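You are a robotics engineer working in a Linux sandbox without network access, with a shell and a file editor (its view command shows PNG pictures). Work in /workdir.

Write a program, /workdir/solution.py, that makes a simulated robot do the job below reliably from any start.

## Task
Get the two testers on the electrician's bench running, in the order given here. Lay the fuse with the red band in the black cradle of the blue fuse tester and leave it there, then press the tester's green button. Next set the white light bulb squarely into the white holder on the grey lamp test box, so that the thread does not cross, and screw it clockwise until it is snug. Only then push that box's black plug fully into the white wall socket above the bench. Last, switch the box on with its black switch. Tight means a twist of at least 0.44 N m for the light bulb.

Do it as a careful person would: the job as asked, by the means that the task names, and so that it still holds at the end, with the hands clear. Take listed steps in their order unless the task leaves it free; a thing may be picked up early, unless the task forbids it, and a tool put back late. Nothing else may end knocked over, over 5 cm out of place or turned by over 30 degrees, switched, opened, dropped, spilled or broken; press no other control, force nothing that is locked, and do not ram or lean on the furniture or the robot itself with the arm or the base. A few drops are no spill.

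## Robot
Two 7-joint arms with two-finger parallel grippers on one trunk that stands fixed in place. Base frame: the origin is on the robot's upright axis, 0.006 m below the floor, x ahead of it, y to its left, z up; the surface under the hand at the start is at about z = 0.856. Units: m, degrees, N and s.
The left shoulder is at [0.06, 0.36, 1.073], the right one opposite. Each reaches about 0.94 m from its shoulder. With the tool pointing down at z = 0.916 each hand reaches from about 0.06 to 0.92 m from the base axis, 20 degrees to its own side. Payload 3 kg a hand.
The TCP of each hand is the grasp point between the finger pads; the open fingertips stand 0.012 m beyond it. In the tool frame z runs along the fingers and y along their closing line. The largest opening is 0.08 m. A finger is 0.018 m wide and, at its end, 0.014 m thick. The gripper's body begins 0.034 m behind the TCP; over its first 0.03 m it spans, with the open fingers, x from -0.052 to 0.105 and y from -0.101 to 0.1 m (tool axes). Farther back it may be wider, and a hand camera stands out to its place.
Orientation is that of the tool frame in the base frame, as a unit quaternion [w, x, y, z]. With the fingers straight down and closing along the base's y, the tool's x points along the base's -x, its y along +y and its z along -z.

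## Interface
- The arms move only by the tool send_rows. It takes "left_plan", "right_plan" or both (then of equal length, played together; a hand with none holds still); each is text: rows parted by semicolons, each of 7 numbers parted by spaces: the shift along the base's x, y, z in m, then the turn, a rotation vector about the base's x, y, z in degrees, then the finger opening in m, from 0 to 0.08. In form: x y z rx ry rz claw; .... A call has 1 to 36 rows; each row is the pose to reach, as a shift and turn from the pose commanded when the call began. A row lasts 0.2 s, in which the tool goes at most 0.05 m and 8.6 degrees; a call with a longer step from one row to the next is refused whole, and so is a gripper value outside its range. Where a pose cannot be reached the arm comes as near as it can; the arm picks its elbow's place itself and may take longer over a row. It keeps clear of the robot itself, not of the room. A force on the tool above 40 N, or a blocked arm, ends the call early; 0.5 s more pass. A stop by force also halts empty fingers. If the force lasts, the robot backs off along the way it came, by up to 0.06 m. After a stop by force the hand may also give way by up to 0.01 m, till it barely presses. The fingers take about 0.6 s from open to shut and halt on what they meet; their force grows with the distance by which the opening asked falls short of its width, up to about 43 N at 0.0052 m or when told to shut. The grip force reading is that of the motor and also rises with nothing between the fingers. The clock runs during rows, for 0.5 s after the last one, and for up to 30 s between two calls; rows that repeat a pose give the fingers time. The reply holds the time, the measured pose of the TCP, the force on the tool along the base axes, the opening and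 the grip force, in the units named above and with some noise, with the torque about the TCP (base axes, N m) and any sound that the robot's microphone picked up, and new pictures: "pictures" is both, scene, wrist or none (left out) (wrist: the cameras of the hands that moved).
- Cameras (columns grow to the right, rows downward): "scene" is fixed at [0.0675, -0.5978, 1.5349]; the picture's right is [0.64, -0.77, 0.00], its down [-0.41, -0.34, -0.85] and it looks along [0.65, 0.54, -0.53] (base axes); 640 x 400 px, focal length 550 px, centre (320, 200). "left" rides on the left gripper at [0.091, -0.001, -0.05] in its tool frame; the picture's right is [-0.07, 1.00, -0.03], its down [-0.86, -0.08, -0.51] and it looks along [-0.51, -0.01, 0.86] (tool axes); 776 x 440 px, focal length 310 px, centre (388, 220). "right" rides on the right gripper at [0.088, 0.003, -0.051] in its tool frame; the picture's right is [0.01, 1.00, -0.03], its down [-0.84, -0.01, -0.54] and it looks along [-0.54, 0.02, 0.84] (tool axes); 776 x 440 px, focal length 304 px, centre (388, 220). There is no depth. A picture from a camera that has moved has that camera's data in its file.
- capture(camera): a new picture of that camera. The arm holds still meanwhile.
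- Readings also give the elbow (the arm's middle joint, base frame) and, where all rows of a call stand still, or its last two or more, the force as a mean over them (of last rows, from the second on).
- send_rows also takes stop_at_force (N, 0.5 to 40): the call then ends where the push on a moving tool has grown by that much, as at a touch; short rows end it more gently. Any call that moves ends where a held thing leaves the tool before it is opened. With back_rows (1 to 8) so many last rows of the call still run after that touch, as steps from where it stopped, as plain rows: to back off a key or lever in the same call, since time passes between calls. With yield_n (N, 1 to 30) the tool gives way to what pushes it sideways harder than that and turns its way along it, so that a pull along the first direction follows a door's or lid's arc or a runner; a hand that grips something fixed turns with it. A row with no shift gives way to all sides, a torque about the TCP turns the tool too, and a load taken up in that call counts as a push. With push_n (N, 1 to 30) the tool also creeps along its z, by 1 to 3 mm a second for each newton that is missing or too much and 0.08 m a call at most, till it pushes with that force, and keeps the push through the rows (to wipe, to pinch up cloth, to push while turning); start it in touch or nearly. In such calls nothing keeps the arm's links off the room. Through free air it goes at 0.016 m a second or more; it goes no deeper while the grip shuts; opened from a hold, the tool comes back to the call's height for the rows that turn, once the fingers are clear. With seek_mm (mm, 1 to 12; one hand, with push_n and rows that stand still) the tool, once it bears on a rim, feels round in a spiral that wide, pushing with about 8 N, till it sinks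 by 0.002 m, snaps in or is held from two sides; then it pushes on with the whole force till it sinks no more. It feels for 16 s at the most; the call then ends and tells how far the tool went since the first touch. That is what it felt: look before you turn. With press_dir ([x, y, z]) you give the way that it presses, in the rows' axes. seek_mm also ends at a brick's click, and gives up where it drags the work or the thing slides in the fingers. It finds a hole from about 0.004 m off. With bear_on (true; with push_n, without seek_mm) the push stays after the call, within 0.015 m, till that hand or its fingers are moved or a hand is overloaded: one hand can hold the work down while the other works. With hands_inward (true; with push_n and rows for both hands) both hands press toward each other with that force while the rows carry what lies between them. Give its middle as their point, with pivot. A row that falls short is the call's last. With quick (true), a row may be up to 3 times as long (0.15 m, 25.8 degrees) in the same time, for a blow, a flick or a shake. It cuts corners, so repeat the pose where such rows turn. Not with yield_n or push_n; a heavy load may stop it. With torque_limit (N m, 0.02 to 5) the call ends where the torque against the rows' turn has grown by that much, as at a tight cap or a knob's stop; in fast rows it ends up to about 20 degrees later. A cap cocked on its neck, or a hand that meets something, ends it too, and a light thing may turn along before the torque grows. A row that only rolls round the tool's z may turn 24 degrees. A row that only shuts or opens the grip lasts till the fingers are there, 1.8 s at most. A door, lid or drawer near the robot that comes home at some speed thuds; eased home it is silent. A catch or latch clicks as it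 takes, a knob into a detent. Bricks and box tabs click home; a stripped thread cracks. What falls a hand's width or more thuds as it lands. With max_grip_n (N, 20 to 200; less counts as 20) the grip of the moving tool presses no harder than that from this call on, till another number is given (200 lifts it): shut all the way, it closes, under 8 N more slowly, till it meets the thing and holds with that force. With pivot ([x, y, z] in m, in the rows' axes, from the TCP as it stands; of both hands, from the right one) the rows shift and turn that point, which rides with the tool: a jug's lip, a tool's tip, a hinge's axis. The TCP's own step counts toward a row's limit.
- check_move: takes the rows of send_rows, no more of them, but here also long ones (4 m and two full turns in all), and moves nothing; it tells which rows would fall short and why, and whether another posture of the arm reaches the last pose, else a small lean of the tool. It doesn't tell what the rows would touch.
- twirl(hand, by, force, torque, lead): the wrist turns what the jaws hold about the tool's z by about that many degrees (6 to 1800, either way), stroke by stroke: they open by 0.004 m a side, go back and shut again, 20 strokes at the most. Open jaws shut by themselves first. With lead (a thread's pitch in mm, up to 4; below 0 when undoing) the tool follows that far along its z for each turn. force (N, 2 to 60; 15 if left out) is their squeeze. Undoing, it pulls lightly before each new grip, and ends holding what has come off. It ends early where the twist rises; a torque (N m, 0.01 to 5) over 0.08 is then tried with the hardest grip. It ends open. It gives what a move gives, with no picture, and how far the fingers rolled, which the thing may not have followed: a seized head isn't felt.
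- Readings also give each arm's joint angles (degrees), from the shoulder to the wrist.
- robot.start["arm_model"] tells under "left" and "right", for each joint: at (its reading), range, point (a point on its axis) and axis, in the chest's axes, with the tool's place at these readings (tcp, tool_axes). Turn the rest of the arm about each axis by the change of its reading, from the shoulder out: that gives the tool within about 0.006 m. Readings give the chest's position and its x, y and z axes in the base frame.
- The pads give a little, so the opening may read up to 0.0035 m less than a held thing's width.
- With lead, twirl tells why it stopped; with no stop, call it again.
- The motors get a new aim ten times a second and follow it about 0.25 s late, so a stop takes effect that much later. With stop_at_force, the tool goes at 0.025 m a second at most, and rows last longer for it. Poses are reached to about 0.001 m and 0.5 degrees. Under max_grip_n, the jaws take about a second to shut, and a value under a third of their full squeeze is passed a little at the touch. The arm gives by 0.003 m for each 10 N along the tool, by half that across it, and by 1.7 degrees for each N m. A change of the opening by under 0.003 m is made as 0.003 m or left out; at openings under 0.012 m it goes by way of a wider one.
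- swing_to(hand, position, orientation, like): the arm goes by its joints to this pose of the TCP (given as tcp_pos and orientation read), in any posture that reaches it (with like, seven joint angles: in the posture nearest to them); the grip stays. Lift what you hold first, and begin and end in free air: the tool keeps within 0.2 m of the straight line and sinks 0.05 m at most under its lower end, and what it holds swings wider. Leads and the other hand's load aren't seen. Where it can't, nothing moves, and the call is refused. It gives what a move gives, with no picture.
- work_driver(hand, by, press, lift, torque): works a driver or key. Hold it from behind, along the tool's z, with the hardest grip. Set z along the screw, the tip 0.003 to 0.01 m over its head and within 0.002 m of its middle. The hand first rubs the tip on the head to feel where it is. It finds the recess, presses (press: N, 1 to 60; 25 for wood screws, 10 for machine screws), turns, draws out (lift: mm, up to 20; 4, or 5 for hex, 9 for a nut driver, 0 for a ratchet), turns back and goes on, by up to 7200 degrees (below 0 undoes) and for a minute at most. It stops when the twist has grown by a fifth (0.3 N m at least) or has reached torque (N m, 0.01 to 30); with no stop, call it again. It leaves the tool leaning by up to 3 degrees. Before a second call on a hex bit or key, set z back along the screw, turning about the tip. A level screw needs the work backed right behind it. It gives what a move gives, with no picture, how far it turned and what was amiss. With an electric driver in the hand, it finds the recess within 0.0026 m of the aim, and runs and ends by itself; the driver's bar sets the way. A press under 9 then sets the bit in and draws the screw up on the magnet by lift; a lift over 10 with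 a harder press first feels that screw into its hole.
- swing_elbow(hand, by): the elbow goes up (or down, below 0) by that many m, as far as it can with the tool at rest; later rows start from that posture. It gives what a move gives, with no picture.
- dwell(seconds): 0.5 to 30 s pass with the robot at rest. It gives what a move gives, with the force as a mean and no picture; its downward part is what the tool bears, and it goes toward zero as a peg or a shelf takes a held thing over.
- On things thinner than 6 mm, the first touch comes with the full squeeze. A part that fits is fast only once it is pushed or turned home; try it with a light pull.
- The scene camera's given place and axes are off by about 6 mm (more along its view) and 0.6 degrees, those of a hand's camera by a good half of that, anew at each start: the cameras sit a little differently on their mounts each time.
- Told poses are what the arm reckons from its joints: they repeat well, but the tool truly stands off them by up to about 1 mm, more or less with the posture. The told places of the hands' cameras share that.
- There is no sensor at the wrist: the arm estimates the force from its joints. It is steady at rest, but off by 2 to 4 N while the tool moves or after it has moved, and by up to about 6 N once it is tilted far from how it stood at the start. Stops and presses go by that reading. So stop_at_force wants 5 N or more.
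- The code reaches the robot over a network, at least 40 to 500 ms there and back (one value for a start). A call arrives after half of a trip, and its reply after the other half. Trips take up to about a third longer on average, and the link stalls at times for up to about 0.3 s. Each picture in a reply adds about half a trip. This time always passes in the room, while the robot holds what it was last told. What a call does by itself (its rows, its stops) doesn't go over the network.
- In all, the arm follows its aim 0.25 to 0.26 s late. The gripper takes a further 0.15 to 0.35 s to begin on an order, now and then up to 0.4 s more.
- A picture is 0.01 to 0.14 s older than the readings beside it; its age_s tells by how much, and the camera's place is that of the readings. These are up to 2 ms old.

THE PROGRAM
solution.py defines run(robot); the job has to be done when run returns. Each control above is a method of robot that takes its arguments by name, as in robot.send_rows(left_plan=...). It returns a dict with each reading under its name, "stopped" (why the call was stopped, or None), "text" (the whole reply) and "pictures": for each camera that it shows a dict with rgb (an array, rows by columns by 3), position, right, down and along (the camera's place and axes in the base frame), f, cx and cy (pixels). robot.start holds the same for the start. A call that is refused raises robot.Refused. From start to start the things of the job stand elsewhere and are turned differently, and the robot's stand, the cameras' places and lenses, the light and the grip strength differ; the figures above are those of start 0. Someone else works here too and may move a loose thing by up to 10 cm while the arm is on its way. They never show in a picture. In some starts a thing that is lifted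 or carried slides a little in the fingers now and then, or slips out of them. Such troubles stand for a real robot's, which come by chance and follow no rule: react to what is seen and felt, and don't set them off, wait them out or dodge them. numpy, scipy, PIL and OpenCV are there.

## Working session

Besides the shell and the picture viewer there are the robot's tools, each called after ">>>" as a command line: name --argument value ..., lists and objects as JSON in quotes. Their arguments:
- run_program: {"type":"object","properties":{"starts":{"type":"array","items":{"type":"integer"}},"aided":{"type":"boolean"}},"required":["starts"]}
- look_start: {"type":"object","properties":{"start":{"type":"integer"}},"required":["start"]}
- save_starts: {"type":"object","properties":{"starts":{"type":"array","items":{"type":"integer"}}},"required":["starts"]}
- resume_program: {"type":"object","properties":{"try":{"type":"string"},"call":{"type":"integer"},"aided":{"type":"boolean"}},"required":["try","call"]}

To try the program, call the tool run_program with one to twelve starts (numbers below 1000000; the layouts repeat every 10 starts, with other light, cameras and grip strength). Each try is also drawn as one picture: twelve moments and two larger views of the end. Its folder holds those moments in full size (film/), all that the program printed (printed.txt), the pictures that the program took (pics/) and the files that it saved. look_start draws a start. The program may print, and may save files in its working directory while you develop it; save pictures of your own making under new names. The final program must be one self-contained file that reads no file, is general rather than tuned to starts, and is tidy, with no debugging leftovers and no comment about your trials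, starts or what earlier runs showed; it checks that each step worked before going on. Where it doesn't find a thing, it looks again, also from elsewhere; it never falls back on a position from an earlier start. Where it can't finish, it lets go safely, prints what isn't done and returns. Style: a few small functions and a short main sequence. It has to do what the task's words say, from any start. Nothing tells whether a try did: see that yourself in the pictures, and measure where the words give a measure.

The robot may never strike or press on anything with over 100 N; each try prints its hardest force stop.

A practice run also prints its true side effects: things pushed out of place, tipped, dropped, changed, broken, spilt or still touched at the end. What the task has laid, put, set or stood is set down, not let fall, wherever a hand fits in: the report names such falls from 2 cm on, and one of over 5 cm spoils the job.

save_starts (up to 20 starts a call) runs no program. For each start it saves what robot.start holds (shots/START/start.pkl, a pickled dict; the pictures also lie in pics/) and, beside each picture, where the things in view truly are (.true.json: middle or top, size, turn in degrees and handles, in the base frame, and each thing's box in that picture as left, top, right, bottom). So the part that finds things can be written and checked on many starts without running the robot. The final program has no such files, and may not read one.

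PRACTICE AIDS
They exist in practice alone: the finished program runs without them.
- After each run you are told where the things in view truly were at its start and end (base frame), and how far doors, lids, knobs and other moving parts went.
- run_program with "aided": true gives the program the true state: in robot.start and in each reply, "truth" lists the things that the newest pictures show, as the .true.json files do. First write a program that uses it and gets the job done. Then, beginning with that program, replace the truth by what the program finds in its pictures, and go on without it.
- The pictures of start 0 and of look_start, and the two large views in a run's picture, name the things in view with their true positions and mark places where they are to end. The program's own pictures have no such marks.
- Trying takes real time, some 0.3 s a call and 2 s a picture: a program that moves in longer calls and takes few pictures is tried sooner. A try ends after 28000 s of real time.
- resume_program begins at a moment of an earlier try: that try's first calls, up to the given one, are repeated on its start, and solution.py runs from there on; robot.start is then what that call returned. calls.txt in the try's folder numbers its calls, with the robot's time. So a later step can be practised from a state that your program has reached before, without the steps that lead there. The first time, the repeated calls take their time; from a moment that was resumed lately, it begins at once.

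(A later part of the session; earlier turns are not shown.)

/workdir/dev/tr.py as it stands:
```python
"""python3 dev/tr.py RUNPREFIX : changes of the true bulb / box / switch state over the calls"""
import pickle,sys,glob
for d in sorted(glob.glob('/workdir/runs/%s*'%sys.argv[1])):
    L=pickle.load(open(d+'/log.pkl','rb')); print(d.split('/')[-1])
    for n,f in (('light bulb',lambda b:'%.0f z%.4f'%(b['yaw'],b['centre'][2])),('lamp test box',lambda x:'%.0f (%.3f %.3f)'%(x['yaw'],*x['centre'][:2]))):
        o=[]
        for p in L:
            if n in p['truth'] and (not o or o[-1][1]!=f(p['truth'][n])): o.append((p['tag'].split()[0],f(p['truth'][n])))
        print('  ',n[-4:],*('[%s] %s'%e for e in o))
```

```bash
cd /workdir && cat dev/src/d_bench.py
```

```text
# ---------------------------------------------------------------- the bench

# Blocks to keep clear of, from the bench top below the socket: x into the wall, y to the left.
FURNITURE = {
    "bench": ((-0.58, -0.35, -0.5), (0.05, 0.97, 0)),
    "back wall": ((0.04, -1, -1), (1, 2, 2)),
    "side wall": ((-2, -1.5, -1), (1, -0.39, 2)),
    "drawer cabinet": ((-0.185, 0.14, 0.35), (0.1, 0.76, 0.64)),
    "parts bin": ((-0.52, -0.265, 0), (-0.31, -0.1, 0.072)),
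    "socket plates": ((-0.54, 0.015, 0), (-0.325, 0.185, 0.02)),
    "back boxes": ((-0.54, 0.22, 0), (-0.357, 0.406, 0.035)),
    "junction boxes": ((-0.16, 0.464, 0), (0.05, 0.74, 0.028)),
    "tape rolls": ((-0.205, 0.745, 0), (0.05, 0.97, 0.04)),
}
TRUNK = ((-0.3, -0.25, 0), (0.12, 0.25, 1.2))
LOOKOUTS = {"left": [(-0.35, 0.57), (-0.25, 0.4), (-0.45, 0.7)], "right": [(-0.2, 0.2), (-0.15, -0.05), (-0.25, 0.35)]}


class Bench:
    """What is known of the workplace. One arm works at it while the other one rests."""

    def __init__(self, robot):
        self.arm, self.idle = Arm(robot, "right"), Arm(robot, "left")
        self.mishaps = Failed, robot.Refused
        self.lookouts = {side: cycle(spots) for side, spots in LOOKOUTS.items()}
        self.ground = None
        self.frames = {}
        self.margin = 0.003
        self.screwed = 0

    def use(self, side):
        if self.arm.side != side:
            self.park()
            self.arm, self.idle = self.idle, self.arm
        return self.arm

    def park(self):
        self.begin([Option(0, [rest_pose(self.arm)])])

    def toward_wall(self, frame, by):
        return pose(by * self.ground[:3, 0]) @ frame

    def furniture(self, *without):
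        return [(self.ground, *corners) for name, corners in FURNITURE.items() if name not in without]

    def blocks(self, *without):
        """All that the arm has to keep clear of, the given things left out."""
        limbs = self.idle.body([self.idle.joints])[0, :, :3]
        blocks = [(UPRIGHT, *TRUNK), (UPRIGHT, limbs.min(0) - 0.07, limbs.max(0) + 0.07)]
        blocks += self.furniture(*without)
        return blocks + [(frame, *MM * np.array(corners)) for thing, frame in self.frames.items()
                         if thing not in without for corners in thing.bulk]

    def begin(self, options, *without, **demands):
        """Choose one of the options, in which the given things may be touched, and swing to its first pose."""
        option, posture = self.arm.choose(options, self.blocks(*without), **demands)
        self.swing_to(posture)
        if not self.arm.load and option.opening != self.arm.opening:
            self.arm.grip(option.opening)
        return option

    def swing_to(self, posture):
        """Swing to a posture: close to things or low over the bench only near the ends, and within the cord's reach."""
        def measure(postures):
            spheres = arm.body(postures)
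            return arm.chain.forward(postures)[7], gaps(spheres, blocks).T, (spheres @ BOTTOM).min(1)

        def lack(postures, rigour):
            tools, room, height = measure(postures)
            away = rigour * length(place(tools[:, None] - ends))
            too_near = np.min(end_room.min(0) - 0.001 + 0.12 * away, 1, initial=0.03) - room
            too_low = np.min(end_height - 0.02 + 0.5 * away, 1, initial=self.ground[2, 3] + 0.15) - height
            too_far = self.cord_strain(tools @ inverse(grip), ends @ inverse(grip), rigour) if load is PLUG else 0 * height
            return length(np.maximum(0, [*too_near, too_low / 3, too_far]).T)

        arm, (load, grip) = self.arm, self.arm.load or (None, None)
        blocks = self.blocks(load)
        ends, end_room, end_height = measure([arm.joints, posture])
        arm.swing(joint_line(arm.route(posture, lack), 0.45 if load else 0.9))

    def cord_strain(self, plugs, reached, rigour=0):
        """By how much these frames of the plug might overstretch the cord, given some that it does reach."""
        span = partial(cord_span, self.frames[BOX])
        return span(plugs) - max(CORD_LENGTH - 0.09 * rigour, *span(reached) + 0.004)

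    def allows(self, plan, frames=(), margin=0.003):
        """Whether a plan could be made with this margin, if things had these other frames."""
        imagined = copy(self)
        imagined.frames, imagined.margin = self.frames | dict(frames), margin
        try:
            plan(imagined)
        except Blocked:
            return False
        return True

    def look_at(self, target, distance, pitch, count, *without):
        """Pictures of a place from different sides."""
        tools = {(side, rise, far): pose(target) @ lean(side, pitch + rise) @ stand_off(distance + far)
                 for side, rise, far in product(range(-75, 91, 15), range(-15, 46, 15), (0, 0.05, 0.1))}
        eyes = {key: apply(tool, CAMERA) - target for key, tool in tools.items()}
        blocks, views = self.blocks(*without), []
        hidden = {key: clearance(balls(target + np.outer(np.linspace(0.25, 1, 16), eye)), blocks) < 0.02
                  for key, eye in eyes.items()}
        for _ in range(count):
            options = []
            for (side, rise, far), tool in tools.items():
                apart = min([55] + [angle(eyes[side, rise, far], place(view.camera) - target) for view in views])
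                cost = abs(side + 20) / 90 + abs(rise) / 40 + 12 * far - apart / 20 + 4 * hidden[side, rise, far]
                options.append(Option(cost, [tool]))
            self.begin(options, wanted=0.04)
            views.append(self.arm.look())
        return views

    def notice(self, things, views, middle, reach):
        """Note where the pictures show these things, within reach of a place."""
        def possible(frame):
            return clearance(balls([place(frame)]), self.furniture("bench")) > 0.004

        middle = apply(inverse(self.ground), middle)[:2]
        low, high = np.clip([middle - reach, middle + reach], (-0.55, -0.3), (-0.02, 0.92))
        for thing in things:
            known = [self.frames.pop(thing)] if thing in self.frames else []
            guesses = list(filter(possible, [*known, *thing.guesses(views, self.ground, low, high)]))
            match = guesses and thing.fit(views, guesses)
            if match and match.score() > thing.lookalike and possible(match.frame):
                self.frames[thing] = match.frame

    def survey(self, *things):
        """Look over the arm's side of the bench till these things are found."""
        for _ in LOOKOUTS[self.arm.side]:
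            missing = [thing for thing in things if thing not in self.frames]
            if missing:
                middle = apply(self.ground, (*next(self.lookouts[self.arm.side]), 0.1))
                self.notice(missing, self.look_at(middle, 0.33, 0, 2), middle, 0.28)

    def locate(self, thing, pitch=0, count=2, beside=()):
        """Find a thing and measure from close by where it is, and which other things lie beside it."""
        for _ in range(3):
            self.survey(thing)
            if thing in self.frames:
                middle = place(self.frames[thing])
                self.notice([thing, *beside], self.look_at(middle, 0.2, pitch, count, thing), middle, 0.057)
                if thing in self.frames and length(place(self.frames[thing]) - middle) < 0.04:
                    return self.frames[thing]
        raise Failed(f"the {thing.name} is nowhere to be seen")

    def confirm(self, thing, view):
        """A thing's frame as corrected by one more picture, which has to show it still there."""
        match = thing.shape.fit(self.frames[thing], [view], np.minimum(thing.slack, (2, 2, 1, 0.5, 0.5, 1)), 14)
        if match.support < 0.25:
            raise Failed(f"the {thing.name} is no longer where it was")
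        return match.frame


def rest_pose(arm):
    return shift(0.34, 0.42 if arm.side == "left" else -0.42, 1.25) @ lean(0, 15)


def stand_off(distance):
    """The tool's shift from a place that its camera sees from this distance, clear of the fingers."""
    return shift(*distance * np.array([0.42, 0, -0.91]) - CAMERA)


# ---------------------------------------------------------------- carrying

def raised(frame, by):
    return shift(z=by) @ frame


def grips_from(frame, headings, pitches, opening, back=0.05, cost=0):
    """Ways to bring the fingers round a frame's origin."""
    holds = [(frame @ lean(side, pitch), cost + abs(pitch) / 40) for side, pitch in product(headings, pitches)]
    return [Option(cost, [hold @ shift(z=-back), hold], opening, hold) for hold, cost in holds]


def with_leeway(grips, offsets=((0, 0, 0),), skews=((0, 0, 0),)):
    """Each grip's variants with the hand a little off and askew, the plainest first."""
    changes = sorted(((length(offset) / 0.008) ** 2 + length(skew) / 8, offset, skew) for offset, skew in product(offsets, skews))
    return [[Option(cost + extra, pose(offset) @ poses @ turn(*skew), opening, pose(offset) @ hold @ turn(*skew))
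             for extra, offset, skew in changes] for cost, poses, opening, hold, _ in grips]


PITCHES = range(-50, 51, 10)
FUSE_GRIPS = with_leeway(grips_from(shift(z=0.007), (0, 180), PITCHES, 0.028)
                         + grips_from(shift(z=0.007), (90, 270), PITCHES, 0.06, cost=1))
BULB_GRIPS = with_leeway(grips_from(UPRIGHT, range(0, 360, 30), range(0, 71, 10), 0.08, 0.07))
SIDE_GRIPS = with_leeway(grips_from(shift(z=0.004), (90, 270), range(-60, 61, 10), 0.05),
                         product([0], (0, -0.012, 0.012), (0, 0.007)),
                         [*product((0, -7, 7), [0], (0, -10, 10)), (-14, 0, 0), (14, 0, 0)])
CORNER_GRIPS = with_leeway(grips_from(shift(z=0.004), (40, 140, 220, 320), PITCHES, 0.068, cost=2.5),
                           [(0, 0, 0), (0, 0, 0.007)])
END_GRIPS = with_leeway(grip for x in (-0.016, 0.016)  # beside the cord, with the fingertips pointing away from it
                        for grip in grips_from(shift(x, 0, 0.009), (0, 180), PITCHES, 0.056, cost=3.5)
                        if x * grip.hold[0, 2] > 0.001)
PLUG_GRIPS = SIDE_GRIPS + CORNER_GRIPS + END_GRIPS


@dataclass
class Errand:
    """A thing to be taken with one of the grips and brought to its place by one of the ways in."""
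    thing: Thing
    grips: list
    ways: list

    def way_out(self, bench, tool, hold):
        """Lift; a plug beside the switch is then drawn past it and away, or its cord might raise the lever."""
        lifted, lever = raised(tool, 0.012), bench.frames[BOX] @ SWITCH
        sleeve, spots = apply(lifted @ inverse(hold), SLEEVE), apply(lever, [(-0.05, -0.07, 0), (-0.04, -0.11, 0)])
        if self.thing is PLUG and length(sleeve - apply(lever, (0, -0.03, 0))) < 0.1:
            return [lifted, *(pose((spot - sleeve) * (1, 1, 0)) @ lifted for spot in spots)]
        return [lifted]

    def free_grips(self, bench):
        """Those variants of the grips that leave the hand more room than the plainer ones."""
        frame, blocks = bench.frames[self.thing], bench.blocks(self.thing)
        for variants in self.grips:
            widest = -1
            for grip in variants:
                gap = hand_clearance(frame @ grip.poses, grip.opening, blocks)
                if gap > max(widest + 0.001, bench.margin):
                    yield grip._replace(poses=frame @ grip.poses)
                widest = max(widest, gap)
                if not -0.03 < widest < 0.015:
                    break

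    def options(self, bench):
        for cost, poses, opening, hold, _ in self.free_grips(bench):
            poses = [*poses, *self.way_out(bench, poses[1], hold)]
            yield from (Option(cost + way.cost, poses, opening, hold, way.poses @ hold) for way in self.ways)

    def plan(self, bench):
        bench.arm.choose(self.options(bench), bench.blocks(self.thing), margin=bench.margin, patience=0)

    def plan_plainly(self, bench):
        replace(self, grips=[variants[:2] for variants in self.grips if variants[0].cost < 2]).plan(bench)

    def fetch(self, bench):
        """Pick the thing up and carry it."""
        arm, thing, way = bench.arm, self.thing, bench.begin(self.options(bench), self.thing)
        goal = bench.confirm(thing, arm.look()) @ inverse(bench.frames[thing]) @ way.poses[1]
        if arm.feel(goal, 9) and length(place(goal - arm.tool)) > 0.005:
            raise Failed(f"something is in the way of the {thing.name}")
        arm.grip(0)
        arm.load = thing, way.hold
        arm.move(*self.way_out(bench, arm.aim, way.hold), step=0.005)
        return self.carry(bench)

    def carry(self, bench):
        """Swing the thing to the start of the best way in, and return that way."""
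        check_load(bench.arm)
        grip, opening = bench.arm.load[1], bench.arm.width + 0.01
        options = [Option(way.cost, way.poses @ grip, opening) for way in self.ways]
        return bench.begin(options, self.thing, margin=-0.002).poses @ inverse(grip)


def check_load(arm):
    """See how the load sits between the fingers; return its match and the picture with it blanked out."""
    (thing, grip), view = arm.load, arm.look()
    if arm.width < 0.012:
        raise Failed(f"the {thing.name} is not in the hand")
    if thing is PLUG and arm.width < 0.0368:  # the squeeze has set it square to the pads
        skew = np.degrees(np.cross(grip[:3, 1], (np.sign(grip[0, 1]), 0, 0)))
        grip = pose(place(grip), (turn(*skew) @ grip)[:3, :3])
    match = thing.fit_in_hand(view, arm.tool, grip)
    arm.load = thing, inverse(match.frame) @ arm.tool
    view.hide(apply(match.frame, thing.shape.samples[:, :3]))
    return match, view


def insert(bench, target, seat, short, seek=False):
    """Ease the load along its axis into a seat on the target, trying round it while it stops too short."""
    arm, seat = bench.arm, inverse(bench.frames[target]) @ seat
    for aside in [(0, 0, 0), *lathe([(0.002, 0)], 6)]:
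        match, view = check_load(arm)
        if match.support < 0.22:
            raise Failed(f"the {arm.load[0].name} sits askew in the hand")
        goal = bench.confirm(target, view) @ seat @ pose(aside)
        arm.move(goal @ shift(z=0.026) @ arm.load[1], step=0.005, degrees=3)
        touched = arm.feel(goal @ shift(z=-0.0075) @ arm.load[1], 6)
        if seek:
            arm.push([arm.aim] * 2, -goal[:3, 2], 12, seek_mm=6)
            check_load(arm)
        reached = inverse(goal) @ arm.tool @ inverse(arm.load[1])
        if touched and reached[2, 3] < short and reached[2, 2] > 0.98:
            return
        arm.move(goal @ shift(z=0.028 - reached[2, 3]) @ reached @ arm.load[1], step=0.005)
    raise Failed(f"the {arm.load[0].name} does not go into the {target.name}")


def let_go(bench):
    thing, grip = bench.arm.load
    bench.frames[thing], bench.arm.load = bench.arm.tool @ inverse(grip), None
    withdraw(bench, thing)


def withdraw(bench, *without):
    """Open the fingers a little and draw them back from what they were at."""
    arm = bench.arm
    arm.grip(min(0.08, arm.width + 0.016))
    options = [Option(abs(up) * 10 - back * 20, [raised(arm.aim @ shift(z=-back), up)], arm.width)
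               for back, up in product((0.07, 0.05, 0.03), (0, 0.02, -0.02))]
    with suppress(Blocked):
        way, _ = arm.choose(options, bench.blocks(*without), from_here=True, margin=-0.003, wanted=0.01)
        arm.move(*way.poses, step=0.015)


def press(bench, thing, spot, pitches, forces, sound):
    """Push with shut fingers on a spot of a thing, harder each time till the sound comes; tell whether it did."""
    arm, frame, spot = bench.arm, bench.frames[thing], raised(spot, 0.012)
    way = bench.begin(grips_from(frame @ spot, range(0, 360, 30), pitches, 0, 0.035), thing)
    frame, touch = bench.confirm(thing, arm.look()), inverse(frame) @ way.poses[1]
    arm.move(frame @ raised(touch, 0.012), step=0.01)
    arm.sounds = ""
    for force in forces:
        if sound not in arm.sounds:
            arm.feel(frame @ raised(touch, -0.024), force)
    arm.move(frame @ raised(touch, 0.012), way.poses[0], step=0.01)
    return sound in arm.sounds


# ---------------------------------------------------------------- making way

def stood(frame, spot, more):
    """A frame set upright on a spot and turned by some more degrees."""
    return pose(spot) @ turn(z=heading(frame[:, 0]) + more)


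def cord_span(box, plugs):
    """How much cord it takes from the box to frames of the plug, round the box's corner if need be."""
    x, y, z = (place(inverse(box) @ plugs @ pose(SLEEVE)) - CORD).T
    corner = np.copysign(0.08, y) * np.clip(np.minimum(-x, 0.08 - z) / 0.04, 0, 1)
    return np.abs(corner) + np.sqrt(x ** 2 + (y - corner) ** 2 + z ** 2)


def open_places(bench, thing, reach=1, degrees=0):
    """Frames within reach of its present one in which a thing could stand freely, the handiest first."""
    frame, blocks, spheres, ends = bench.frames[thing], bench.blocks(thing, "bench"), thing.surface(), []
    spots = apply(raised(bench.ground, thing.rests[0][0]), lattice((-0.27, -0.2, 0), (-0.06, 0.8, 0), 0.03))
    for spot, more in product(spots[length(spots - place(frame)) < reach], range(-degrees, degrees + 1, 30)):
        gap = clearance(swept(spheres, [stood(frame, spot, more)]), blocks)
        if gap > 0.015:
            ends.append((60 * length(spot - place(frame)) ** 2 + abs(more) / 60 + 0.4 / (gap + 0.02), spot, more))
    return [stood(frame, spot, more) for _, spot, more in sorted(ends, key=lambda entry: entry[0])]


def ways_down(ends):
    return [Option(rank / 4, [raised(end, 0.02), raised(end, 0.005)]) for rank, end in enumerate(ends)]


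def set_down(bench):
    bench.arm.feel(raised(bench.arm.aim, -0.026), 6)
    let_go(bench)


def make_way(bench, errand, thing, grips, places, springs=()):
    """While an errand is blocked, move the thing to where it is not, if possible however the thing springs back."""
    def ample(count, *changes):
        ends = (end for end in places(bench) if all(
            bench.allows(errand.plan_plainly, {thing: spare}, 0.008)
            for spare in (*(end @ change for change in changes), bench.toward_wall(end, 0.005), end)))
        return list(islice(ends, count))[-6:]

    side = bench.arm.side
    for count in (6, 12, 18):
        if bench.allows(errand.plan):
            return
        frame, ends = bench.frames[thing], ample(count, *springs) + ample(count)
        tilt = inverse(stood(frame, place(frame), 0)) @ frame
        bench.use("right")
        Errand(thing, grips, ways_down([*ends, *(end @ tilt for end in ends)])).fetch(bench)
        set_down(bench)
        bench.locate(thing, 10, 3)
        bench.use(side)


def recover(bench):
    """After a mishap, put back what the hand holds and draw it back."""
    arm = bench.arm
    if arm.load and arm.width > 0.012:
        thing = arm.load[0]
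        with suppress(Blocked):
            Errand(thing, [], ways_down([bench.frames[thing], *open_places(bench, thing, 0.1, 90)])).carry(bench)
        set_down(bench)
    arm.load = None
    if arm.opening < arm.width - 0.005 or bench.frames and clearance(balls([place(arm.tool)]), bench.blocks()) < 0.03:
        withdraw(bench, FUSE, BULB, PLUG)
```

```bash
cd /workdir && cat dev/src/c_arm.py
```

```text
# ---------------------------------------------------------------- clearance

def balls(points, radius=0.0):
    return np.insert(np.asarray(points, float), 3, radius, axis=-1)


BOTTOM = np.array([0, 0, 1, -1])  # gives a sphere's lowest height
CAMERA = np.array([0.09, 0, -0.05])
HAND = np.vstack([
    balls(lattice((-0.01, -0.092, -0.1), (0.01, 0.092, -0.044), 0.024), 0.009),
    balls(lattice((-0.052, -0.016, -0.085), (-0.032, 0.016, -0.044))),
    balls([(0.093, 0, -0.068), (0.06, 0, -0.085)], 0.021),
    balls([(-0.04, -0.04, -0.127), (-0.055, -0.055, -0.127)], 0.028),
    balls([(0, 0, z) for z in np.linspace(-0.265, -0.125, 6)], 0.048)])


def swept(spheres, path):
    """Spheres that ride on the tool, for each pose of a path."""
    path = np.asarray(path)
    return balls(spheres[:, :3] @ path[:, :3, :3].swapaxes(1, 2) + place(path)[:, None], spheres[:, 3])


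def hand(opening):
    return np.vstack([HAND, *map(balls, fingers(opening, FINGER_ROOT))])


def gaps(spheres, blocks):
    """The gap from each sphere (x, y, z, radius) to the nearest of the blocks (frame, low, high)."""
    frames, low, high = map(np.float32, zip(*blocks))
    local = frames[:, :3, :3].swapaxes(1, 2) @ (np.float32(spheres.reshape(-1, 4).T[:3]).copy() - frames[:, :3, 3:])
    out = np.maximum(low[..., None] - local, local - high[..., None])
    nearest = np.min(np.linalg.norm(np.maximum(out, 0), axis=1) + np.minimum(out.max(1), 0), 0)
    return nearest.reshape(spheres.shape[:-1]) - spheres[..., 3]


def clearance(spheres, blocks):
    return gaps(spheres, blocks).min()


def hand_clearance(path, opening, blocks):
    """The gap that the hand keeps along a path; the fingertips may come closer."""
    tips = balls(np.vstack(fingers(opening, FINGER_TIP - (0, 0, 0.004))))
    return min(clearance(swept(hand(opening), path), blocks), 4 * clearance(swept(tips, path), blocks))


# ---------------------------------------------------------------- arms

# Poses to go through in straight lines; hold is the tool's pose on a thing, which a swing then takes to the later poses.
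Option = namedtuple("Option", "cost poses opening hold later", defaults=[0.08, None, ()])
WIDEST_ANGLES = np.radians([118, 95, 135, 163, 180, 150, 210])
LEVERS = np.array([0.6, 0.6, 0.5, 0.5, 0.25, 0.3, 0.12])  # about how far the hand is from each joint's axis
EASY_POSTURE = np.radians([0, 20, 0, 100, 0, 55, 0])
SEED_POSTURES = EASY_POSTURE + np.radians([50, 20, 80, 20, 160, 40, 170]) * np.random.default_rng(0).uniform(-1, 1, (60, 7))


class Chain:
    """An arm's kinematics, for many postures at once: each is a row of joint angles in radians."""

    def __init__(self, model, chest):
        self.zero = np.radians(model["at"])
        self.low, self.high = np.clip(np.radians(model["range"]).T, -WIDEST_ANGLES, WIDEST_ANGLES)
        self.tool = chest @ pose(model["tcp"], np.transpose(model["tool_axes"]))
        self.hinges = [chest @ pose(point, Rotation.align_vectors(axis, (0, 0, 1))[0].as_matrix())
                       for point, axis in zip(model["point"], model["axis"])]
        self.links = [inverse(one) @ other for one, other in zip(self.hinges, self.hinges[1:] + [self.tool])]

    def forward(self, postures):
        """The frames of the seven joints, each with its axis along z, and of the tool."""
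        frames = [np.tile(self.hinges[0], (len(postures), 1, 1))]
        for link, change in zip(self.links, np.transpose(postures - self.zero)):
            spin = np.tile(np.eye(4), (len(postures), 1, 1))
            spin[:, :2, :2] = np.transpose([[np.cos(change), np.sin(change)], [-np.sin(change), np.cos(change)]])
            frames.append(frames[-1] @ spin @ link)
        return np.array(frames)

    def solve(self, goal, postures, rounds=25):
        """Postures near the given ones that reach the goal, and which of them do."""
        for _ in range(rounds):
            frames = self.forward(postures)
            axes, tools = frames[:7, :, :3, 2], frames[7]
            reached = np.abs(goal - tools).max((1, 2)) < 5e-4
            if reached.all():
                break
            error = np.c_[place(goal - tools), np.cross(tools[:, :3, :3], goal[:3, :3], axis=-2).sum(2) / 2]
            motions = np.dstack([np.cross(axes, place(tools - frames[:7])), axes]).swapaxes(0, 1)
            unstopped = self.step(postures, motions, error) != postures
            postures = self.step(postures, motions * unstopped[..., None], error)
        return postures, reached

    def step(self, postures, motions, error):
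        """One damped step against the tool's error, within the joints' limits."""
        change = motions @ np.linalg.solve(motions.swapaxes(1, 2) @ motions + 1e-4 * np.eye(6), error[..., None])
        change = change[..., 0] / np.maximum(1, np.abs(change).max(1) / 0.4)
        return self.limited(postures + change)

    def limited(self, postures, slack=0.06):
        return np.clip(postures, self.low + slack, self.high - slack)

    def follow(self, path, firsts):
        """The series of postures that follow a path on from each of the first ones, as far as they can."""
        series = np.array(firsts)[:, None]
        for goal in path:
            if len(series):
                postures, reached = self.solve(goal, 0.7 * series[:, -1] + 0.3 * self.limited(series[:, -1], 0.45), 8)
                smooth = np.abs(postures - series[:, -1]).max(1) < 0.5
                series = np.hstack([series, postures[:, None]])[reached & smooth]
        return series

    def winding(self, *posture):
        """The tool's turn as a quaternion; those of two postures point apart if it turns the long way between them."""
        axes = np.array(self.hinges)[:, :3, 2]
        return reduce(mul, Rotation.from_rotvec(axes * (posture - self.zero)[:, None])).as_quat()

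    def limbs(self, postures):
        """Spheres round the elbow, the forearm and the wrist."""
        elbow, wrist = self.forward(postures)[[3, 5]]
        return np.hstack([balls(np.linspace(place(elbow), place(wrist), 6, axis=1), 0.075),
                          swept(balls([(0, 0, -0.07), (0, 0, 0.07)], 0.055), wrist)])

    def strain(self, postures):
        """A cost that grows near joint limits, near full stretch and with joint travel."""
        slack = np.minimum(postures - self.low, self.high - postures).min(0)
        slack[3] = min(slack[3], postures[:, 3].min() - 0.6)
        awkward = np.abs(postures - EASY_POSTURE)[:, [0, 2, 4]].mean()
        travel = np.abs(np.diff(postures, axis=0)).sum()
        return 3 * np.maximum(0.3 - slack, 0).sum() + 0.5 * awkward + 0.03 * travel


class Arm:
    """One arm with its gripper and its camera."""

    def __init__(self, robot, side):
        self.robot, self.side = robot, side
        chest = pose(robot.start["chest position"], np.transpose(robot.start["chest axes"]))
        self.chain = Chain(robot.start["arm_model"][side], chest)
        self.random = np.random.default_rng(0)
        self.mount_error = np.eye(4)
        self.opening = 0.08
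        self.sounds = ""
        self.load = None
        self.way_back = []
        self.read(robot.start, UPRIGHT)

    def read(self, reply, aim):
        """Take over the readings after a move to an aim; tell whether it ran to its end."""
        w, x, y, z = reply[self.side + "_orientation"]
        self.tool = pose(reply[self.side + "_tcp_pos"], Rotation.from_quat([x, y, z, w]).as_matrix())
        self.joints = np.radians(reply[self.side + "_joint angles"])
        self.width = reply[self.side + "_gripper_width"]
        move, spin = difference(self.tool, aim)
        self.aim = self.tool if reply["stopped"] or length(move) > 0.01 or length(spin) > 4 else aim
        self.sounds += str(reply.get("heard", ""))
        return not reply["stopped"]

    def play(self, path, **limits):
        for first in range(0, len(path), 36):
            goals = path[first:first + 36]
            rows = [np.r_[(*difference(self.aim, goal), self.opening)] for goal in goals]
            plan = "; ".join(" ".join(f"{value:.5f}" for value in row) for row in rows)
            if not self.read(self.robot.send_rows(**{self.side + "_plan": plan}, **limits), goals[-1]):
                return False
        return True

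    def move(self, *poses, step=0.03, degrees=7.0):
        """Go through the poses in straight lines."""
        if not self.play(line([self.aim, *poses], step, degrees)):
            raise Failed(f"the {self.side} hand was stopped on its way")

    def feel(self, goal, force, step=0.002):
        """Go slowly toward the goal; tell whether a touch ended the move."""
        return not self.play(line([self.aim, goal], step), stop_at_force=force)

    def push(self, path, direction, force, **seeking):
        """Go along a path while pressing in a direction."""
        self.play(path, push_n=force, press_dir=direction.tolist(), **seeking)
        self.aim = self.tool

    def grip(self, opening):
        self.opening = opening
        self.play([self.aim] * 4)

    def picture(self):
        picture = self.robot.capture(camera=self.side)["pictures"][self.side]
        told = pose(picture["position"], np.transpose([picture[axis] for axis in ("right", "down", "along")]))
        return View(picture, self.tool @ self.mount_error @ inverse(self.tool) @ told)

    def look(self):
        """A picture with the fingers blanked out."""
        view = self.picture()
        for finger in fingers(self.width - 0.001, 1.1 * np.vstack([FINGER_TIP, FINGER_ROOT])):
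            view.hide(apply(self.tool, finger))
        return view

    def calibrate(self):
        """Correct the camera's place by where it sees the open finger pads."""
        views = [self.picture()]
        match = best_of(PADS.fit(self.tool @ pose(offset), views, (8, 8, 8, 0.5, 0, 0.5), 20)
                        for offset in lattice((-0.004,) * 3, (0.004,) * 3))
        if not match:
            raise Failed(f"the {self.side} camera does not see the fingers")
        self.mount_error = inverse(match.frame) @ self.tool @ self.mount_error

    def body(self, postures):
        """Spheres round the arm, the hand and its load in these postures."""
        spheres = [hand(self.width), *map(balls, fingers(self.width, FINGER_TIP))]
        if self.load:
            spheres.extend(swept(self.load[0].surface(), [inverse(self.load[1])]))
        return np.hstack([swept(np.vstack(spheres), self.chain.forward(postures)[7]), self.chain.limbs(postures)])

    def choose(self, options, blocks, from_here=False, margin=0.003, wanted=0.02, patience=25):
        """The best option that is in reach and keeps the margin from the blocks, and the posture to begin it in."""
        def crowding(gap):
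            return 5 * max(0, 1 - gap / wanted) ** 3 if gap > margin else np.inf

        def legs(option):
            return [(option.opening, *np.ravel(poses)) for poses in (option.poses, option.later) if len(poses)]

        def path(poses):
            poses = np.reshape(poses, (-1, 4, 4))
            return line([self.tool if from_here else poses[0], *poses])

        @cache
        def tightness(opening, *poses):
            return crowding(hand_clearance(path(poses), opening, blocks))

        @cache
        def tracks(_, *poses):
            """The costs of following a leg in various postures, with the first and the last of these."""
            firsts, reached = self.chain.solve(path(poses)[0], [self.joints] if from_here else SEED_POSTURES)
            return [(self.chain.strain(series) + crowding(clearance(self.chain.limbs(series), blocks) / 2),
                     series[0], series[-1]) for series in self.chain.follow(path(poses), np.array(firsts)[reached])]

        def travel(joints, goal, loaded):
            """The cost of a swing; a load is turned the short way round, or a cord would wind round the hand."""
            return np.inf if loaded and winding(*joints) @ winding(*goal) < 0 else 0.15 * np.abs(goal - joints).sum()

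        best, best_cost, winding = None, np.inf, cache(self.chain.winding)
        ranked = [(option.cost + sum(tightness(*leg) for leg in legs(option)), option) for option in options]
        for least, option in sorted(ranked, key=itemgetter(0)):
            if least + 0.4 >= best_cost or best and patience <= 0:
                break
            plans = [(least, [], self.joints)]
            for leg in legs(option):
                plans = plans and [min(((so_far + cost + travel(joints, first, firsts or self.load), [*firsts, first], last)
                                        for so_far, firsts, joints in plans), key=itemgetter(0))
                                   for cost, first, last in tracks(*leg) if cost < np.inf]
            patience -= bool(plans)
            for cost, firsts, _ in plans:
                if cost < best_cost:
                    best, best_cost = (option, firsts[0]), cost
        if best is None:
            raise Blocked(f"the {self.side} hand finds no clear way")
        return best

    def route(self, goal, lack):
        """Stops of a swing to the goal: drafts are bent till one has room, by ever milder standards."""
        def draft():
            stops = [self.joints, *self.way_back[:self.random.integers(len(self.way_back) + 1) * (rigour < 0.5)]]
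            via = self.random.normal((stops[-1] + goal) / 2, 0.8 * np.sqrt(1 - rigour))
            return evenly([*stops, self.chain.limited(via), goal])

        for rigour in np.geomspace(1, 0.06, 24):
            band = min((draft() for _ in range(12 if rigour < 1 else 1)), key=lambda band: lack(band, rigour).max())
            for _ in range(40):
                if lack(band, rigour).max() < 0.003:
                    self.way_back = shortcut(list(band), lambda *ends: lack(evenly(ends), rigour).max() < 0.004)[::-1]
                    return self.way_back[::-1]
                band = evenly([self.joints, *self.chain.limited(bent(band, partial(lack, rigour=rigour))[1:-1]), goal])
        raise Blocked(f"the {self.side} arm finds no clear way")

    def swing(self, postures):
        """Go through the postures; where one is refused, take the same way in a posture of the arm's choice."""
        for joints, tool in zip(postures, self.chain.forward(postures)[7]):
            x, y, z, w = Rotation.from_matrix(tool[:3, :3]).as_quat().tolist()
            try:
                reply = self.robot.swing_to(hand=self.side, position=place(tool).tolist(), orientation=[w, x, y, z],
                                            like=np.degrees(joints).tolist())
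            except self.robot.Refused:
                self.move(*self.chain.forward(joint_line([self.joints, joints], 0.1))[7])
            else:
                if not self.read(reply, tool):
                    raise Failed(f"the {self.side} arm was stopped on its way")


def joint_line(stops, step):
    """Postures at most a step apart through the given ones, the first left out."""
    return [joints for start, end in zip(stops, stops[1:])
            for joints in np.linspace(start, end, int(np.abs(end - start).max() / step) + 2)[1:]]


def evenly(stops):
    """Postures along the given ones, so spaced that the hand goes about as far from each to the next."""
    marks = np.cumsum([0, *length(np.diff(stops, axis=0) * LEVERS)])
    parts = np.linspace(0, marks[-1], int(marks[-1] / 0.015) + 3)
    return np.transpose([np.interp(parts, marks, angles) for angles in np.transpose(stops)])


def bent(band, lack):
    """A band of postures pushed one step out of wherever it lacks room."""
    lacks = lack(band)
    tight = np.flatnonzero(lacks)
    slopes = ([lack(band[tight] + nudge) for nudge in np.diag(0.004 / LEVERS)] - lacks[tight]).T / 0.004
    steps = np.minimum(lacks[tight] / (length(slopes) ** 2 + 0.01), 0.03 / (length(slopes) + 0.01))
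    shares = np.exp(-np.subtract.outer(np.arange(len(band)), tight) ** 2 / 12)
    return band - shares * steps @ slopes / LEVERS / shares.sum(1, keepdims=True).clip(1)


def shortcut(stops, free):
    """The stops without those that can be skipped."""
    last = next((n for n in range(len(stops) - 1, 1, -1) if free(stops[0], stops[n])), 1)
    return stops[:1] + shortcut(stops[last:], free) if stops else []
```

>>> run_program --starts '[1,4,7,8]' --aided true

```text
start 1: the program ran to its end; ended at 384 s after 217 calls; force stops 2, the hardest at 44 N; side effects: none; picture: runs/041_start1/film.png
truly, at the start (base frame, m): red fuse middle [0.589, 0.087, 0.861], turned 59.0 degrees; fuse cradle top [0.456, 0.269, 0.893], turned -94.0 degrees; fuse test button middle [0.538, 0.218, 0.897], slid to -0.0 (shut 0.0, open 0.004); lamp test box middle [0.752, -0.11, 0.899], turned -107.0 degrees; lamp test box plug middle [0.82, -0.34, 0.873], turned -61.0 degrees; lamp test box socket middle [0.857, -0.409, 1.022], turned -92.0 degrees; lamp test switch middle [0.659, -0.135, 0.881], turned to -0.0 degrees (shut 0.0, open 50.0); caps drawer middle [0.809, 0.093, 1.309], slid to -0.0 (shut 0.0, open 0.128); bushes packet middle [0.763, -0.006, 1.242], turned -96.0 degrees; tails drawer middle [0.812, 0.193, 1.309], slid to 0.0 (shut 0.0, open 0.128); couplers drawer middle [0.809, 0.093, 1.244], slid to -0.0 (shut 0.0, open 0.128); blanks drawer middle [0.809, 0.093, 1.374], slid to 0.0 (shut 0.0, open 0.128); tails packet middle [0.815, 0.193, 1.307], turned -92.0 degrees; buttons drawer middle [0.812, 0.193, 1.244], slid to 0.0 (shut 0.0, open 0.128); chocs drawer middle [0.812, 0.193, 1.374], slid to 0.0 (shut 0.0, open 0.128); bushes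 drawer middle [0.78, -0.006, 1.244], slid to 0.0254 (shut 0.0, open 0.128)
truly, at the end (base frame, m): red fuse middle [0.589, 0.087, 0.861], turned 59.0 degrees; fuse cradle top [0.456, 0.269, 0.893], turned -94.0 degrees; fuse test button middle [0.538, 0.218, 0.897], slid to -0.0 (shut 0.0, open 0.004); lamp test box middle [0.751, -0.111, 0.899], turned -106.0 degrees; lamp test box plug middle [0.843, -0.409, 1.022], turned -92.0 degrees; lamp test box socket middle [0.857, -0.409, 1.022], turned -92.0 degrees; lamp test switch middle [0.658, -0.136, 0.893], turned to 50.0 degrees (shut 0.0, open 50.0); cable connector middle [0.39, -0.527, 0.862], turned -2.0 degrees; double socket plate middle [0.361, -0.288, 0.865], turned -90.0 degrees; cable connector middle [0.43, -0.531, 0.862], turned -61.0 degrees; double socket plate middle [0.362, -0.287, 0.856], turned -93.0 degrees; cable connector middle [0.365, -0.571, 0.862], turned 97.0 degrees; voltage pen middle [0.47, 0.472, 0.861], turned -82.0 degrees; connectors bin middle [0.428, -0.575, 0.887], turned -92.0 degrees; cable connector middle [0.413, -0.567, 0.862], turned 65.0 degrees; double socket plate middle [0.466, -0.295, 0.865], turned -90.0 degrees
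truly, parts that move: fuse test button slides from 0 (shut) to 4 (open) mm: -0 at the start, -0 to -0 on the way, -0 at the end; lamp test switch turns from 0 (shut) to 50 (open) degrees: -0 at the start, -0 to 50 on the way, 50 at the end; caps drawer slides from 0 (shut) to 128 (open) mm: -0 at the start, -0 to -0 on the way, -0 at the end; tails drawer slides from 0 (shut) to 128 (open) mm: 0 at the start, 0 to 0 on the way, 0 at the end; couplers drawer slides from 0 (shut) to 128 (open) mm: -0 at the start, -0 to -0 on the way, -0 at the end; blanks drawer slides from 0 (shut) to 128 (open) mm: 0 at the start, 0 to 0 on the way, 0 at the end; buttons drawer slides from 0 (shut) to 128 (open) mm: 0 at the start, 0 to 0 on the way, 0 at the end; chocs drawer slides from 0 (shut) to 128 (open) mm: 0 at the start, 0 to 0 on the way, 0 at the end

start 4: the program ran to its end; ended at 437 s after 203 calls; force stops 1, the hardest at 44 N; side effects: none; picture: runs/041_start4/film.png
truly, at the start (base frame, m): red fuse middle [0.409, 0.076, 0.849], turned -133.0 degrees; fuse cradle top [0.48, 0.271, 0.882], turned -85.0 degrees; fuse test button middle [0.568, 0.233, 0.886], slid to -0.0 (shut 0.0, open 0.004); lamp test box middle [0.839, -0.032, 0.888], turned -136.0 degrees; lamp test box plug middle [0.922, -0.267, 0.86], turned 19.0 degrees; lamp test box socket middle [0.964, -0.326, 1.01], turned -85.0 degrees; lamp test switch middle [0.746, -0.007, 0.869], turned to -0.0 degrees (shut 0.0, open 50.0); saddles drawer middle [0.882, -0.133, 1.297], slid to -0.0 (shut 0.0, open 0.128); markers drawer middle [0.882, -0.133, 1.232], slid to -0.0 (shut 0.0, open 0.128); earths drawer middle [0.882, -0.133, 1.362], slid to 0.0 (shut 0.0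, open 0.128); lock rings packet middle [0.863, -0.037, 1.23], turned -74.0 degrees; blanks drawer middle [0.83, 0.164, 1.362], slid to 0.0254 (shut 0.0, open 0.128); crimps drawer middle [0.873, -0.033, 1.297], slid to 0.0 (shut 0.0, open 0.128); tails drawer middle [0.822, 0.264, 1.297], slid to 0.0252 (shut 0.0, open 0.128); ferrules drawer middle [0.831, 0.164, 1.427], slid to 0.0251 (shut 0.0, open 0.128); lock rings drawer middle [0.873, -0.033, 1.232], slid to 0.0 (shut 0.0, open 0.128)
truly, at the end (base frame, m): red fuse middle [0.409, 0.076, 0.849], turned -133.0 degrees; fuse cradle top [0.48, 0.271, 0.882], turned -85.0 degrees; fuse test button middle [0.568, 0.233, 0.886], slid to -0.0 (shut 0.0, open 0.004); lamp test box middle [0.839, -0.034, 0.888], turned -136.0 degrees; lamp test box plug middle [0.951, -0.327, 1.01], turned -85.0 degrees; lamp test box socket middle [0.964, -0.326, 1.01], turned -85.0 degrees; lamp test switch middle [0.746, -0.009, 0.881], turned to 50.0 degrees (shut 0.0, open 50.0); voltage pen middle [0.474, 0.502, 0.849], turned -75.0 degrees; double socket plate middle [0.462, -0.269, 0.854], turned -84.0 degrees; cable connector middle [0.515, -0.5, 0.85], turned 5.0 degrees; cable connector middle [0.495, -0.546, 0.85], turned 104.0 degrees
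truly, parts that move: fuse test button slides from 0 (shut) to 4 (open) mm: -0 at the start, -0 to -0 on the way, -0 at the end; lamp test switch turns from 0 (shut) to 50 (open) degrees: -0 at the start, -0 to 50 on the way, 50 at the end; saddles drawer slides from 0 (shut) to 128 (open) mm: -0 at the start, -0 to -0 on the way, -0 at the end; markers drawer slides from 0 (shut) to 128 (open) mm: -0 at the start, -0 to -0 on the way, -0 at the end; earths drawer slides from 0 (shut) to 128 (open) mm: 0 at the start, 0 to 0 on the way, 0 at the end; blanks drawer slides from 0 (shut) to 128 (open) mm: 25.4 at the start, 25.4 to 25.4 on the way, 25.4 at the end; crimps drawer slides from 0 (shut) to 128 (open) mm: 0 at the start, 0 to 0 on the way, 0 at the end; tails drawer slides from 0 (shut) to 128 (open) mm: 25.2 at the start, 25.2 to 25.2 on the way, 25.2 at the end

start 7: the program ran to its end; ended at 428 s after 240 calls; force stops 6, the hardest at 53 N; side effects: lamp tester tipped; picture: runs/041_start7/film.png
truly, at the start (base frame, m): red fuse middle [0.395, 0.271, 0.851], turned 54.0 degrees; fuse cradle top [0.497, 0.288, 0.883], turned -86.0 degrees; fuse test button middle [0.585, 0.249, 0.887], slid to -0.0 (shut 0.0, open 0.004); lamp test box middle [0.842, -0.09, 0.889], turned -117.0 degrees; lamp test box plug middle [0.917, -0.258, 0.865], turned -13.0 degrees; lamp test box socket middle [0.963, -0.324, 1.012], turned -85.0 degrees; lamp test switch middle [0.746, -0.098, 0.871], turned to -0.0 degrees (shut 0.0, open 50.0); links packet middle [0.801, 0.366, 1.297], turned -89.0 degrees; lugs packet middle [0.801, 0.366, 1.362], turned -89.0 degrees; links drawer middle [0.818, 0.367, 1.299], slid to 0.0251 (shut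 0.0, open 0.128); lugs drawer middle [0.818, 0.367, 1.364], slid to 0.0251 (shut 0.0, open 0.128); grommets packet middle [0.801, 0.366, 1.427], turned -89.0 degrees; tails drawer middle [0.851, 0.269, 1.299], slid to 0.0 (shut 0.0, open 0.128); chocs drawer middle [0.851, 0.269, 1.364], slid to 0.0 (shut 0.0, open 0.128); buttons drawer middle [0.851, 0.269, 1.234], slid to 0.0 (shut 0.0, open 0.128); grommets drawer middle [0.818, 0.367, 1.429], slid to 0.0252 (shut 0.0, open 0.128)
truly, at the end (base frame, m): red fuse middle [0.395, 0.271, 0.851], turned 54.0 degrees; fuse cradle top [0.497, 0.288, 0.883], turned -86.0 degrees; fuse test button middle [0.585, 0.249, 0.887], slid to -0.0 (shut 0.0, open 0.004); lamp test box middle [0.867, -0.262, 0.942], turned -159.0 degrees; lamp test box plug middle [0.949, -0.325, 1.012], turned -85.0 degrees; lamp test box socket middle [0.963, -0.324, 1.012], turned -85.0 degrees; lamp test switch middle [0.783, -0.255, 0.992], turned to 0.0 degrees (shut 0.0, open 50.0); voltage pen middle [0.48, 0.509, 0.851], turned -75.0 degrees; cable connector middle [0.512, -0.494, 0.852], turned 5.0 degrees; double socket plate middle [0.461, -0.262, 0.855], turned -84.0 degrees; cable connector middle [0.492, -0.539, 0.852], turned 103.0 degrees
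truly, parts that move: fuse test button slides from 0 (shut) to 4 (open) mm: -0 at the start, -0 to -0 on the way, -0 at the end; lamp test switch turns from 0 (shut) to 50 (open) degrees: -0 at the start, -0 to -0 on the way, 0 at the end; links drawer slides from 0 (shut) to 128 (open) mm: 25.1 at the start, 25.1 to 25.1 on the way, 25.1 at the end; lugs drawer slides from 0 (shut) to 128 (open) mm: 25.1 at the start, 25.1 to 25.1 on the way, 25.1 at the end; tails drawer slides from 0 (shut) to 128 (open) mm: 0 at the start, 0 to 0 on the way, 0 at the end; chocs drawer slides from 0 (shut) to 128 (open) mm: 0 at the start, 0 to 0 on the way, 0 at the end; buttons drawer slides from 0 (shut) to 128 (open) mm: 0 at the start, 0 to 0 on the way, 0 at the end; grommets drawer slides from 0 (shut) to 128 (open) mm: 25.2 at the start, 25.2 to 25.2 on the way, 25.2 at the end
Not done, as the right arm was stopped on its way: switch on

start 8: the program ran to its end; ended at 402 s after 208 calls; force stops 1, the hardest at 48 N; side effects: none; picture: runs/041_start8/film.png
truly, at the start (base frame, m): red fuse middle [0.394, 0.106, 0.864], turned -7.0 degrees; fuse cradle top [0.51, 0.194, 0.897], turned -90.0 degrees; fuse test button middle [0.595, 0.148, 0.901], slid to -0.0 (shut 0.0, open 0.004); lamp test box middle [0.782, -0.413, 0.903], turned 8.0 degrees; lamp test box plug middle [0.891, -0.282, 0.877], turned 113.0 degrees; lamp test box socket middle [0.922, -0.467, 1.025], turned -92.0 degrees; pins drawer middle [0.846, -0.064, 1.377], slid to 0.0253 (shut 0.0, open 0.128); couplers drawer middle [0.85, 0.036, 1.247], slid to 0.0251 (shut 0.0, open 0.128)
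truly, at the end (base frame, m): red fuse middle [0.394, 0.106, 0.864], turned -7.0 degrees; fuse cradle top [0.51, 0.194, 0.897], turned -90.0 degrees; fuse test button middle [0.595, 0.148, 0.901], slid to -0.0 (shut 0.0, open 0.004); lamp test box middle [0.764, -0.42, 0.903], turned 3.0 degrees; lamp test box plug middle [0.908, -0.467, 1.025], turned -91.0 degrees; lamp test box socket middle [0.922, -0.467, 1.025], turned -92.0 degrees; lamp test switch middle [0.818, -0.499, 0.896], turned to 50.0 degrees (shut 0.0, open 50.0); double socket plate middle [0.429, -0.349, 0.869], turned -93.0 degrees; double socket plate middle [0.43, -0.348, 0.86], turned -96.0 degrees; double socket plate middle [0.531, -0.353, 0.869], turned -90.0 degrees; cable connector middle [0.454, -0.585, 0.865], turned -2.0 degrees; voltage pen middle [0.537, 0.414, 0.864], turned -82.0 degrees; double socket plate middle [0.529, -0.351, 0.86], turned -94.0 degrees; cable connector middle [0.43, -0.628, 0.865], turned 97.0 degrees; cable connector middle [0.495, -0.589, 0.865], turned -61.0 degrees
truly, parts that move: fuse test button slides from 0 (shut) to 4 (open) mm: -0 at the start, -0 to -0 on the way, -0 at the end; pins drawer slides from 0 (shut) to 128 (open) mm: 25.3 at the start, 25.3 to 25.3 on the way, 25.3 at the end; couplers drawer slides from 0 (shut) to 128 (open) mm: 25.1 at the start, 25.1 to 25.1 on the way, 25.1 at the end; lamp test switch turns from 0 (shut) to 50 (open) degrees: -0 at the start, -0 to 50 on the way, 50 at the end; markers drawer slides from 0 (shut) to 128 (open) mm: 25.4 at the start, 25.4 to 25.4 on the way, 25.4 at the end; lock rings drawer slides from 0 (shut) to 128 (open) mm: 25.3 at the start, 25.3 to 25.3 on the way, 25.3 at the end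; earths drawer slides from 0 (shut) to 128 (open) mm: 25.3 at the start, 25.3 to 25.3 on the way, 25.3 at the end; saddles drawer slides from 0 (shut) to 128 (open) mm: -0 at the start, -0 to -0 on the way, -0 at the end
```

```bash
cd /workdir && A='## plug_in' W=150 dev/lg 041_start7 '^[!]|FAILED|chose|##|slide|route|fit plug' | head -90; python3 dev/tr.py 041
```

```text
=== 041_start7
## plug_in call 79 cpu 27
#11 [93] fit plug sup 0.65 ev 121 err [-0.6 -0.3 -1.] yaw -19 tilt 16.3 (true -19 17)
# chose cost 4.0 -13/36/-0.6 -> 11/20/-0.3 gap 10 56 open 0.056
# slide [-10.6 1.9 11.9] [2. 3.6 6.6] w 0.0448
# chose cost 0.0 17/24/-0.4 -> 17/24/-0.4 gap 57 open 0.055
## set_down call 106 cpu 39
!107 r t 226.4 [0.8174, -0.3612, 0.8873] F [-0.5, -0.6, 1.8] M [-0.14, 0.05, -0.08] w 0.0446 {'force': 6} 
#14 [118] fit plug sup 0.59 ev 107 err [-0.8 -0.1 -0.5] yaw -1 tilt 3.8 (true -1 2)
# chose cost 0.5 98/18/0.3 -> 5/110/0.9 gap 37 21 open 0.050
# slide [1. 0.3 -1.] [-0.9 1.1 1.4] w 0.0363
# chose cost 0.0 6/109/0.9 -> 6/109/0.9 gap 25 open 0.046
# slide [0.1 0. -0.2] [0.9 0. -1.4] w 0.0363
!138 r t 277.6 [0.9214, -0.3273, 1.0119] F [-1.7, -2.1, -1.7] M [-0.25, 0.33, 0.37] w 0.0363 {'force': 6} 
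!139 r t 281.3 [0.9295, -0.3274, 1.0116] F [-2.8, -0.8, -1.3] M [-0.31, 0.21, 0.03] w 0.0361 {'push_n': 12, 'seek_mm': 6} 
# slide [0.4 0.2 0.] [-0. 0. 0.] w 0.0361
!141 r t 287.3 [0.9369, -0.3256, 1.0102] F [-31.0, -1.5, 1.7] M [0.01, 0.44, -0.79] w 0.0359 {'push_n': 30} snap 
!155 swing_to r t 309.9 [0.8898, -0.3534, 1.0523] F [-0.4, 1.7, 1.2] M [-0.27, 0.12, 0.09] w 0.0798 dq 14.5 stopped (right hand): the force on the too
#! FAILED the right arm was stopped on its way
## plug_in call 155 cpu 45
#20 [165] fit plug sup 0.58 ev 105 err [-0.3 -0.4 -0.8] yaw -87 tilt 89.5 (true -85 90)
#21 [176] fit plug sup 0.57 ev 104 err [0.3 -0.6 -1.5] yaw -86 tilt 88.1 (true -85 90)
## switch_on call 176 cpu 50
!190 swing_to r t 358.4 [0.767, -0.0963, 0.9938] F [-1.4, 4.5, -0.6] M [-0.1, 0.11, -0.03] w 0.0798 dq 11.5 stopped (right hand): the force on the too
#! FAILED the right arm was stopped on its way
## switch_on call 190 cpu 51
!201 swing_to r t 374.0 [0.7662, -0.1027, 0.9848] F [-3.3, 1.7, 0.6] M [-0.06, 0.17, -0.06] w 0.0798 dq 18.4 stopped (right hand): the force on the to
#! FAILED the right arm was stopped on its way
## switch_on call 201 cpu 52
!213 swing_to r t 390.5 [0.7699, -0.1002, 0.9818] F [-0.3, 1.7, 0.8] M [-0.08, 0.14, -0.01] w 0.0798 dq 16.0 stopped (right hand): the force on the to
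#! FAILED the right arm was stopped on its way
## switch_on call 213 cpu 53
!225 swing_to r t 407.0 [0.766, -0.1136, 0.9865] F [-1.8, 3.3, 0.9] M [-0.14, 0.27, -0.01] w 0.0798 dq 11.5 stopped (right hand): the force on the too
#! FAILED the right arm was stopped on its way
## switch_on call 225 cpu 54
!237 swing_to r t 422.9 [0.768, -0.1326, 1.0031] F [-9.2, 3.2, -2.9] M [0.18, 0.13, -0.18] w 0.0798 dq 12.7 stopped (right hand): the force on the too
#! FAILED the right arm was stopped on its way
041_start1
   bulb [26] 0 z0.9050 [45] 0 z0.9170 [51] -46 z1.0090 [104] 52 z0.9770
    box [0] -107 (0.752 -0.110) [104] -106 (0.751 -0.111)
041_start4
   bulb [19] 8 z0.8940 [43] 7 z0.9050 [52] -69 z0.9980 [105] 23 z0.9660
    box [0] -136 (0.839 -0.032) [105] -136 (0.839 -0.034)
041_start7
   bulb [18] 10 z0.8950 [45] 10 z0.9070 [50] -17 z0.9980 [82] 81 z0.9670 [112] 64 z0.9670 [136] 97 z0.9800 [140] 101 z0.9800 [150] 151 z0.9020 [158] 143 z0.9020 [165] 146 z0.9020 [172] 138 z0.9020 [176] 141 z0.9020 [192] 146 z0.9020 [204] 150 z0.9020 [216] 152 z0.9020 [227] 158 z0.9020
    box [0] -117 (0.842 -0.090) [82] -116 (0.842 -0.092) [112] -134 (0.815 -0.189) [128] -133 (0.815 -0.189) [136] -103 (0.879 -0.143) [140] -99 (0.885 -0.145) [150] -91 (0.854 -0.291) [153] 85 (0.854 -0.291) [158] -25 (0.867 -0.248) [165] -112 (0.872 -0.236) [172] -113 (0.875 -0.203) [176] -119 (0.882 -0.229) [192] -149 (0.888 -0.239) [204] -157 (0.883 -0.244) [216] -153 (0.881 -0.245) [227] -127 (0.874 -0.251)
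041_start8
   bulb [34] -2 z0.9090 [45] -1 z0.9220 [52] -23 z1.0160 [56] -23 z1.0150 [91] 76 z0.9810 [185] 71 z0.9810
    box [0] 8 (0.782 -0.413) [91] 8 (0.781 -0.413) [185] 3 (0.764 -0.421) [203] 3 (0.764 -0.420)
```

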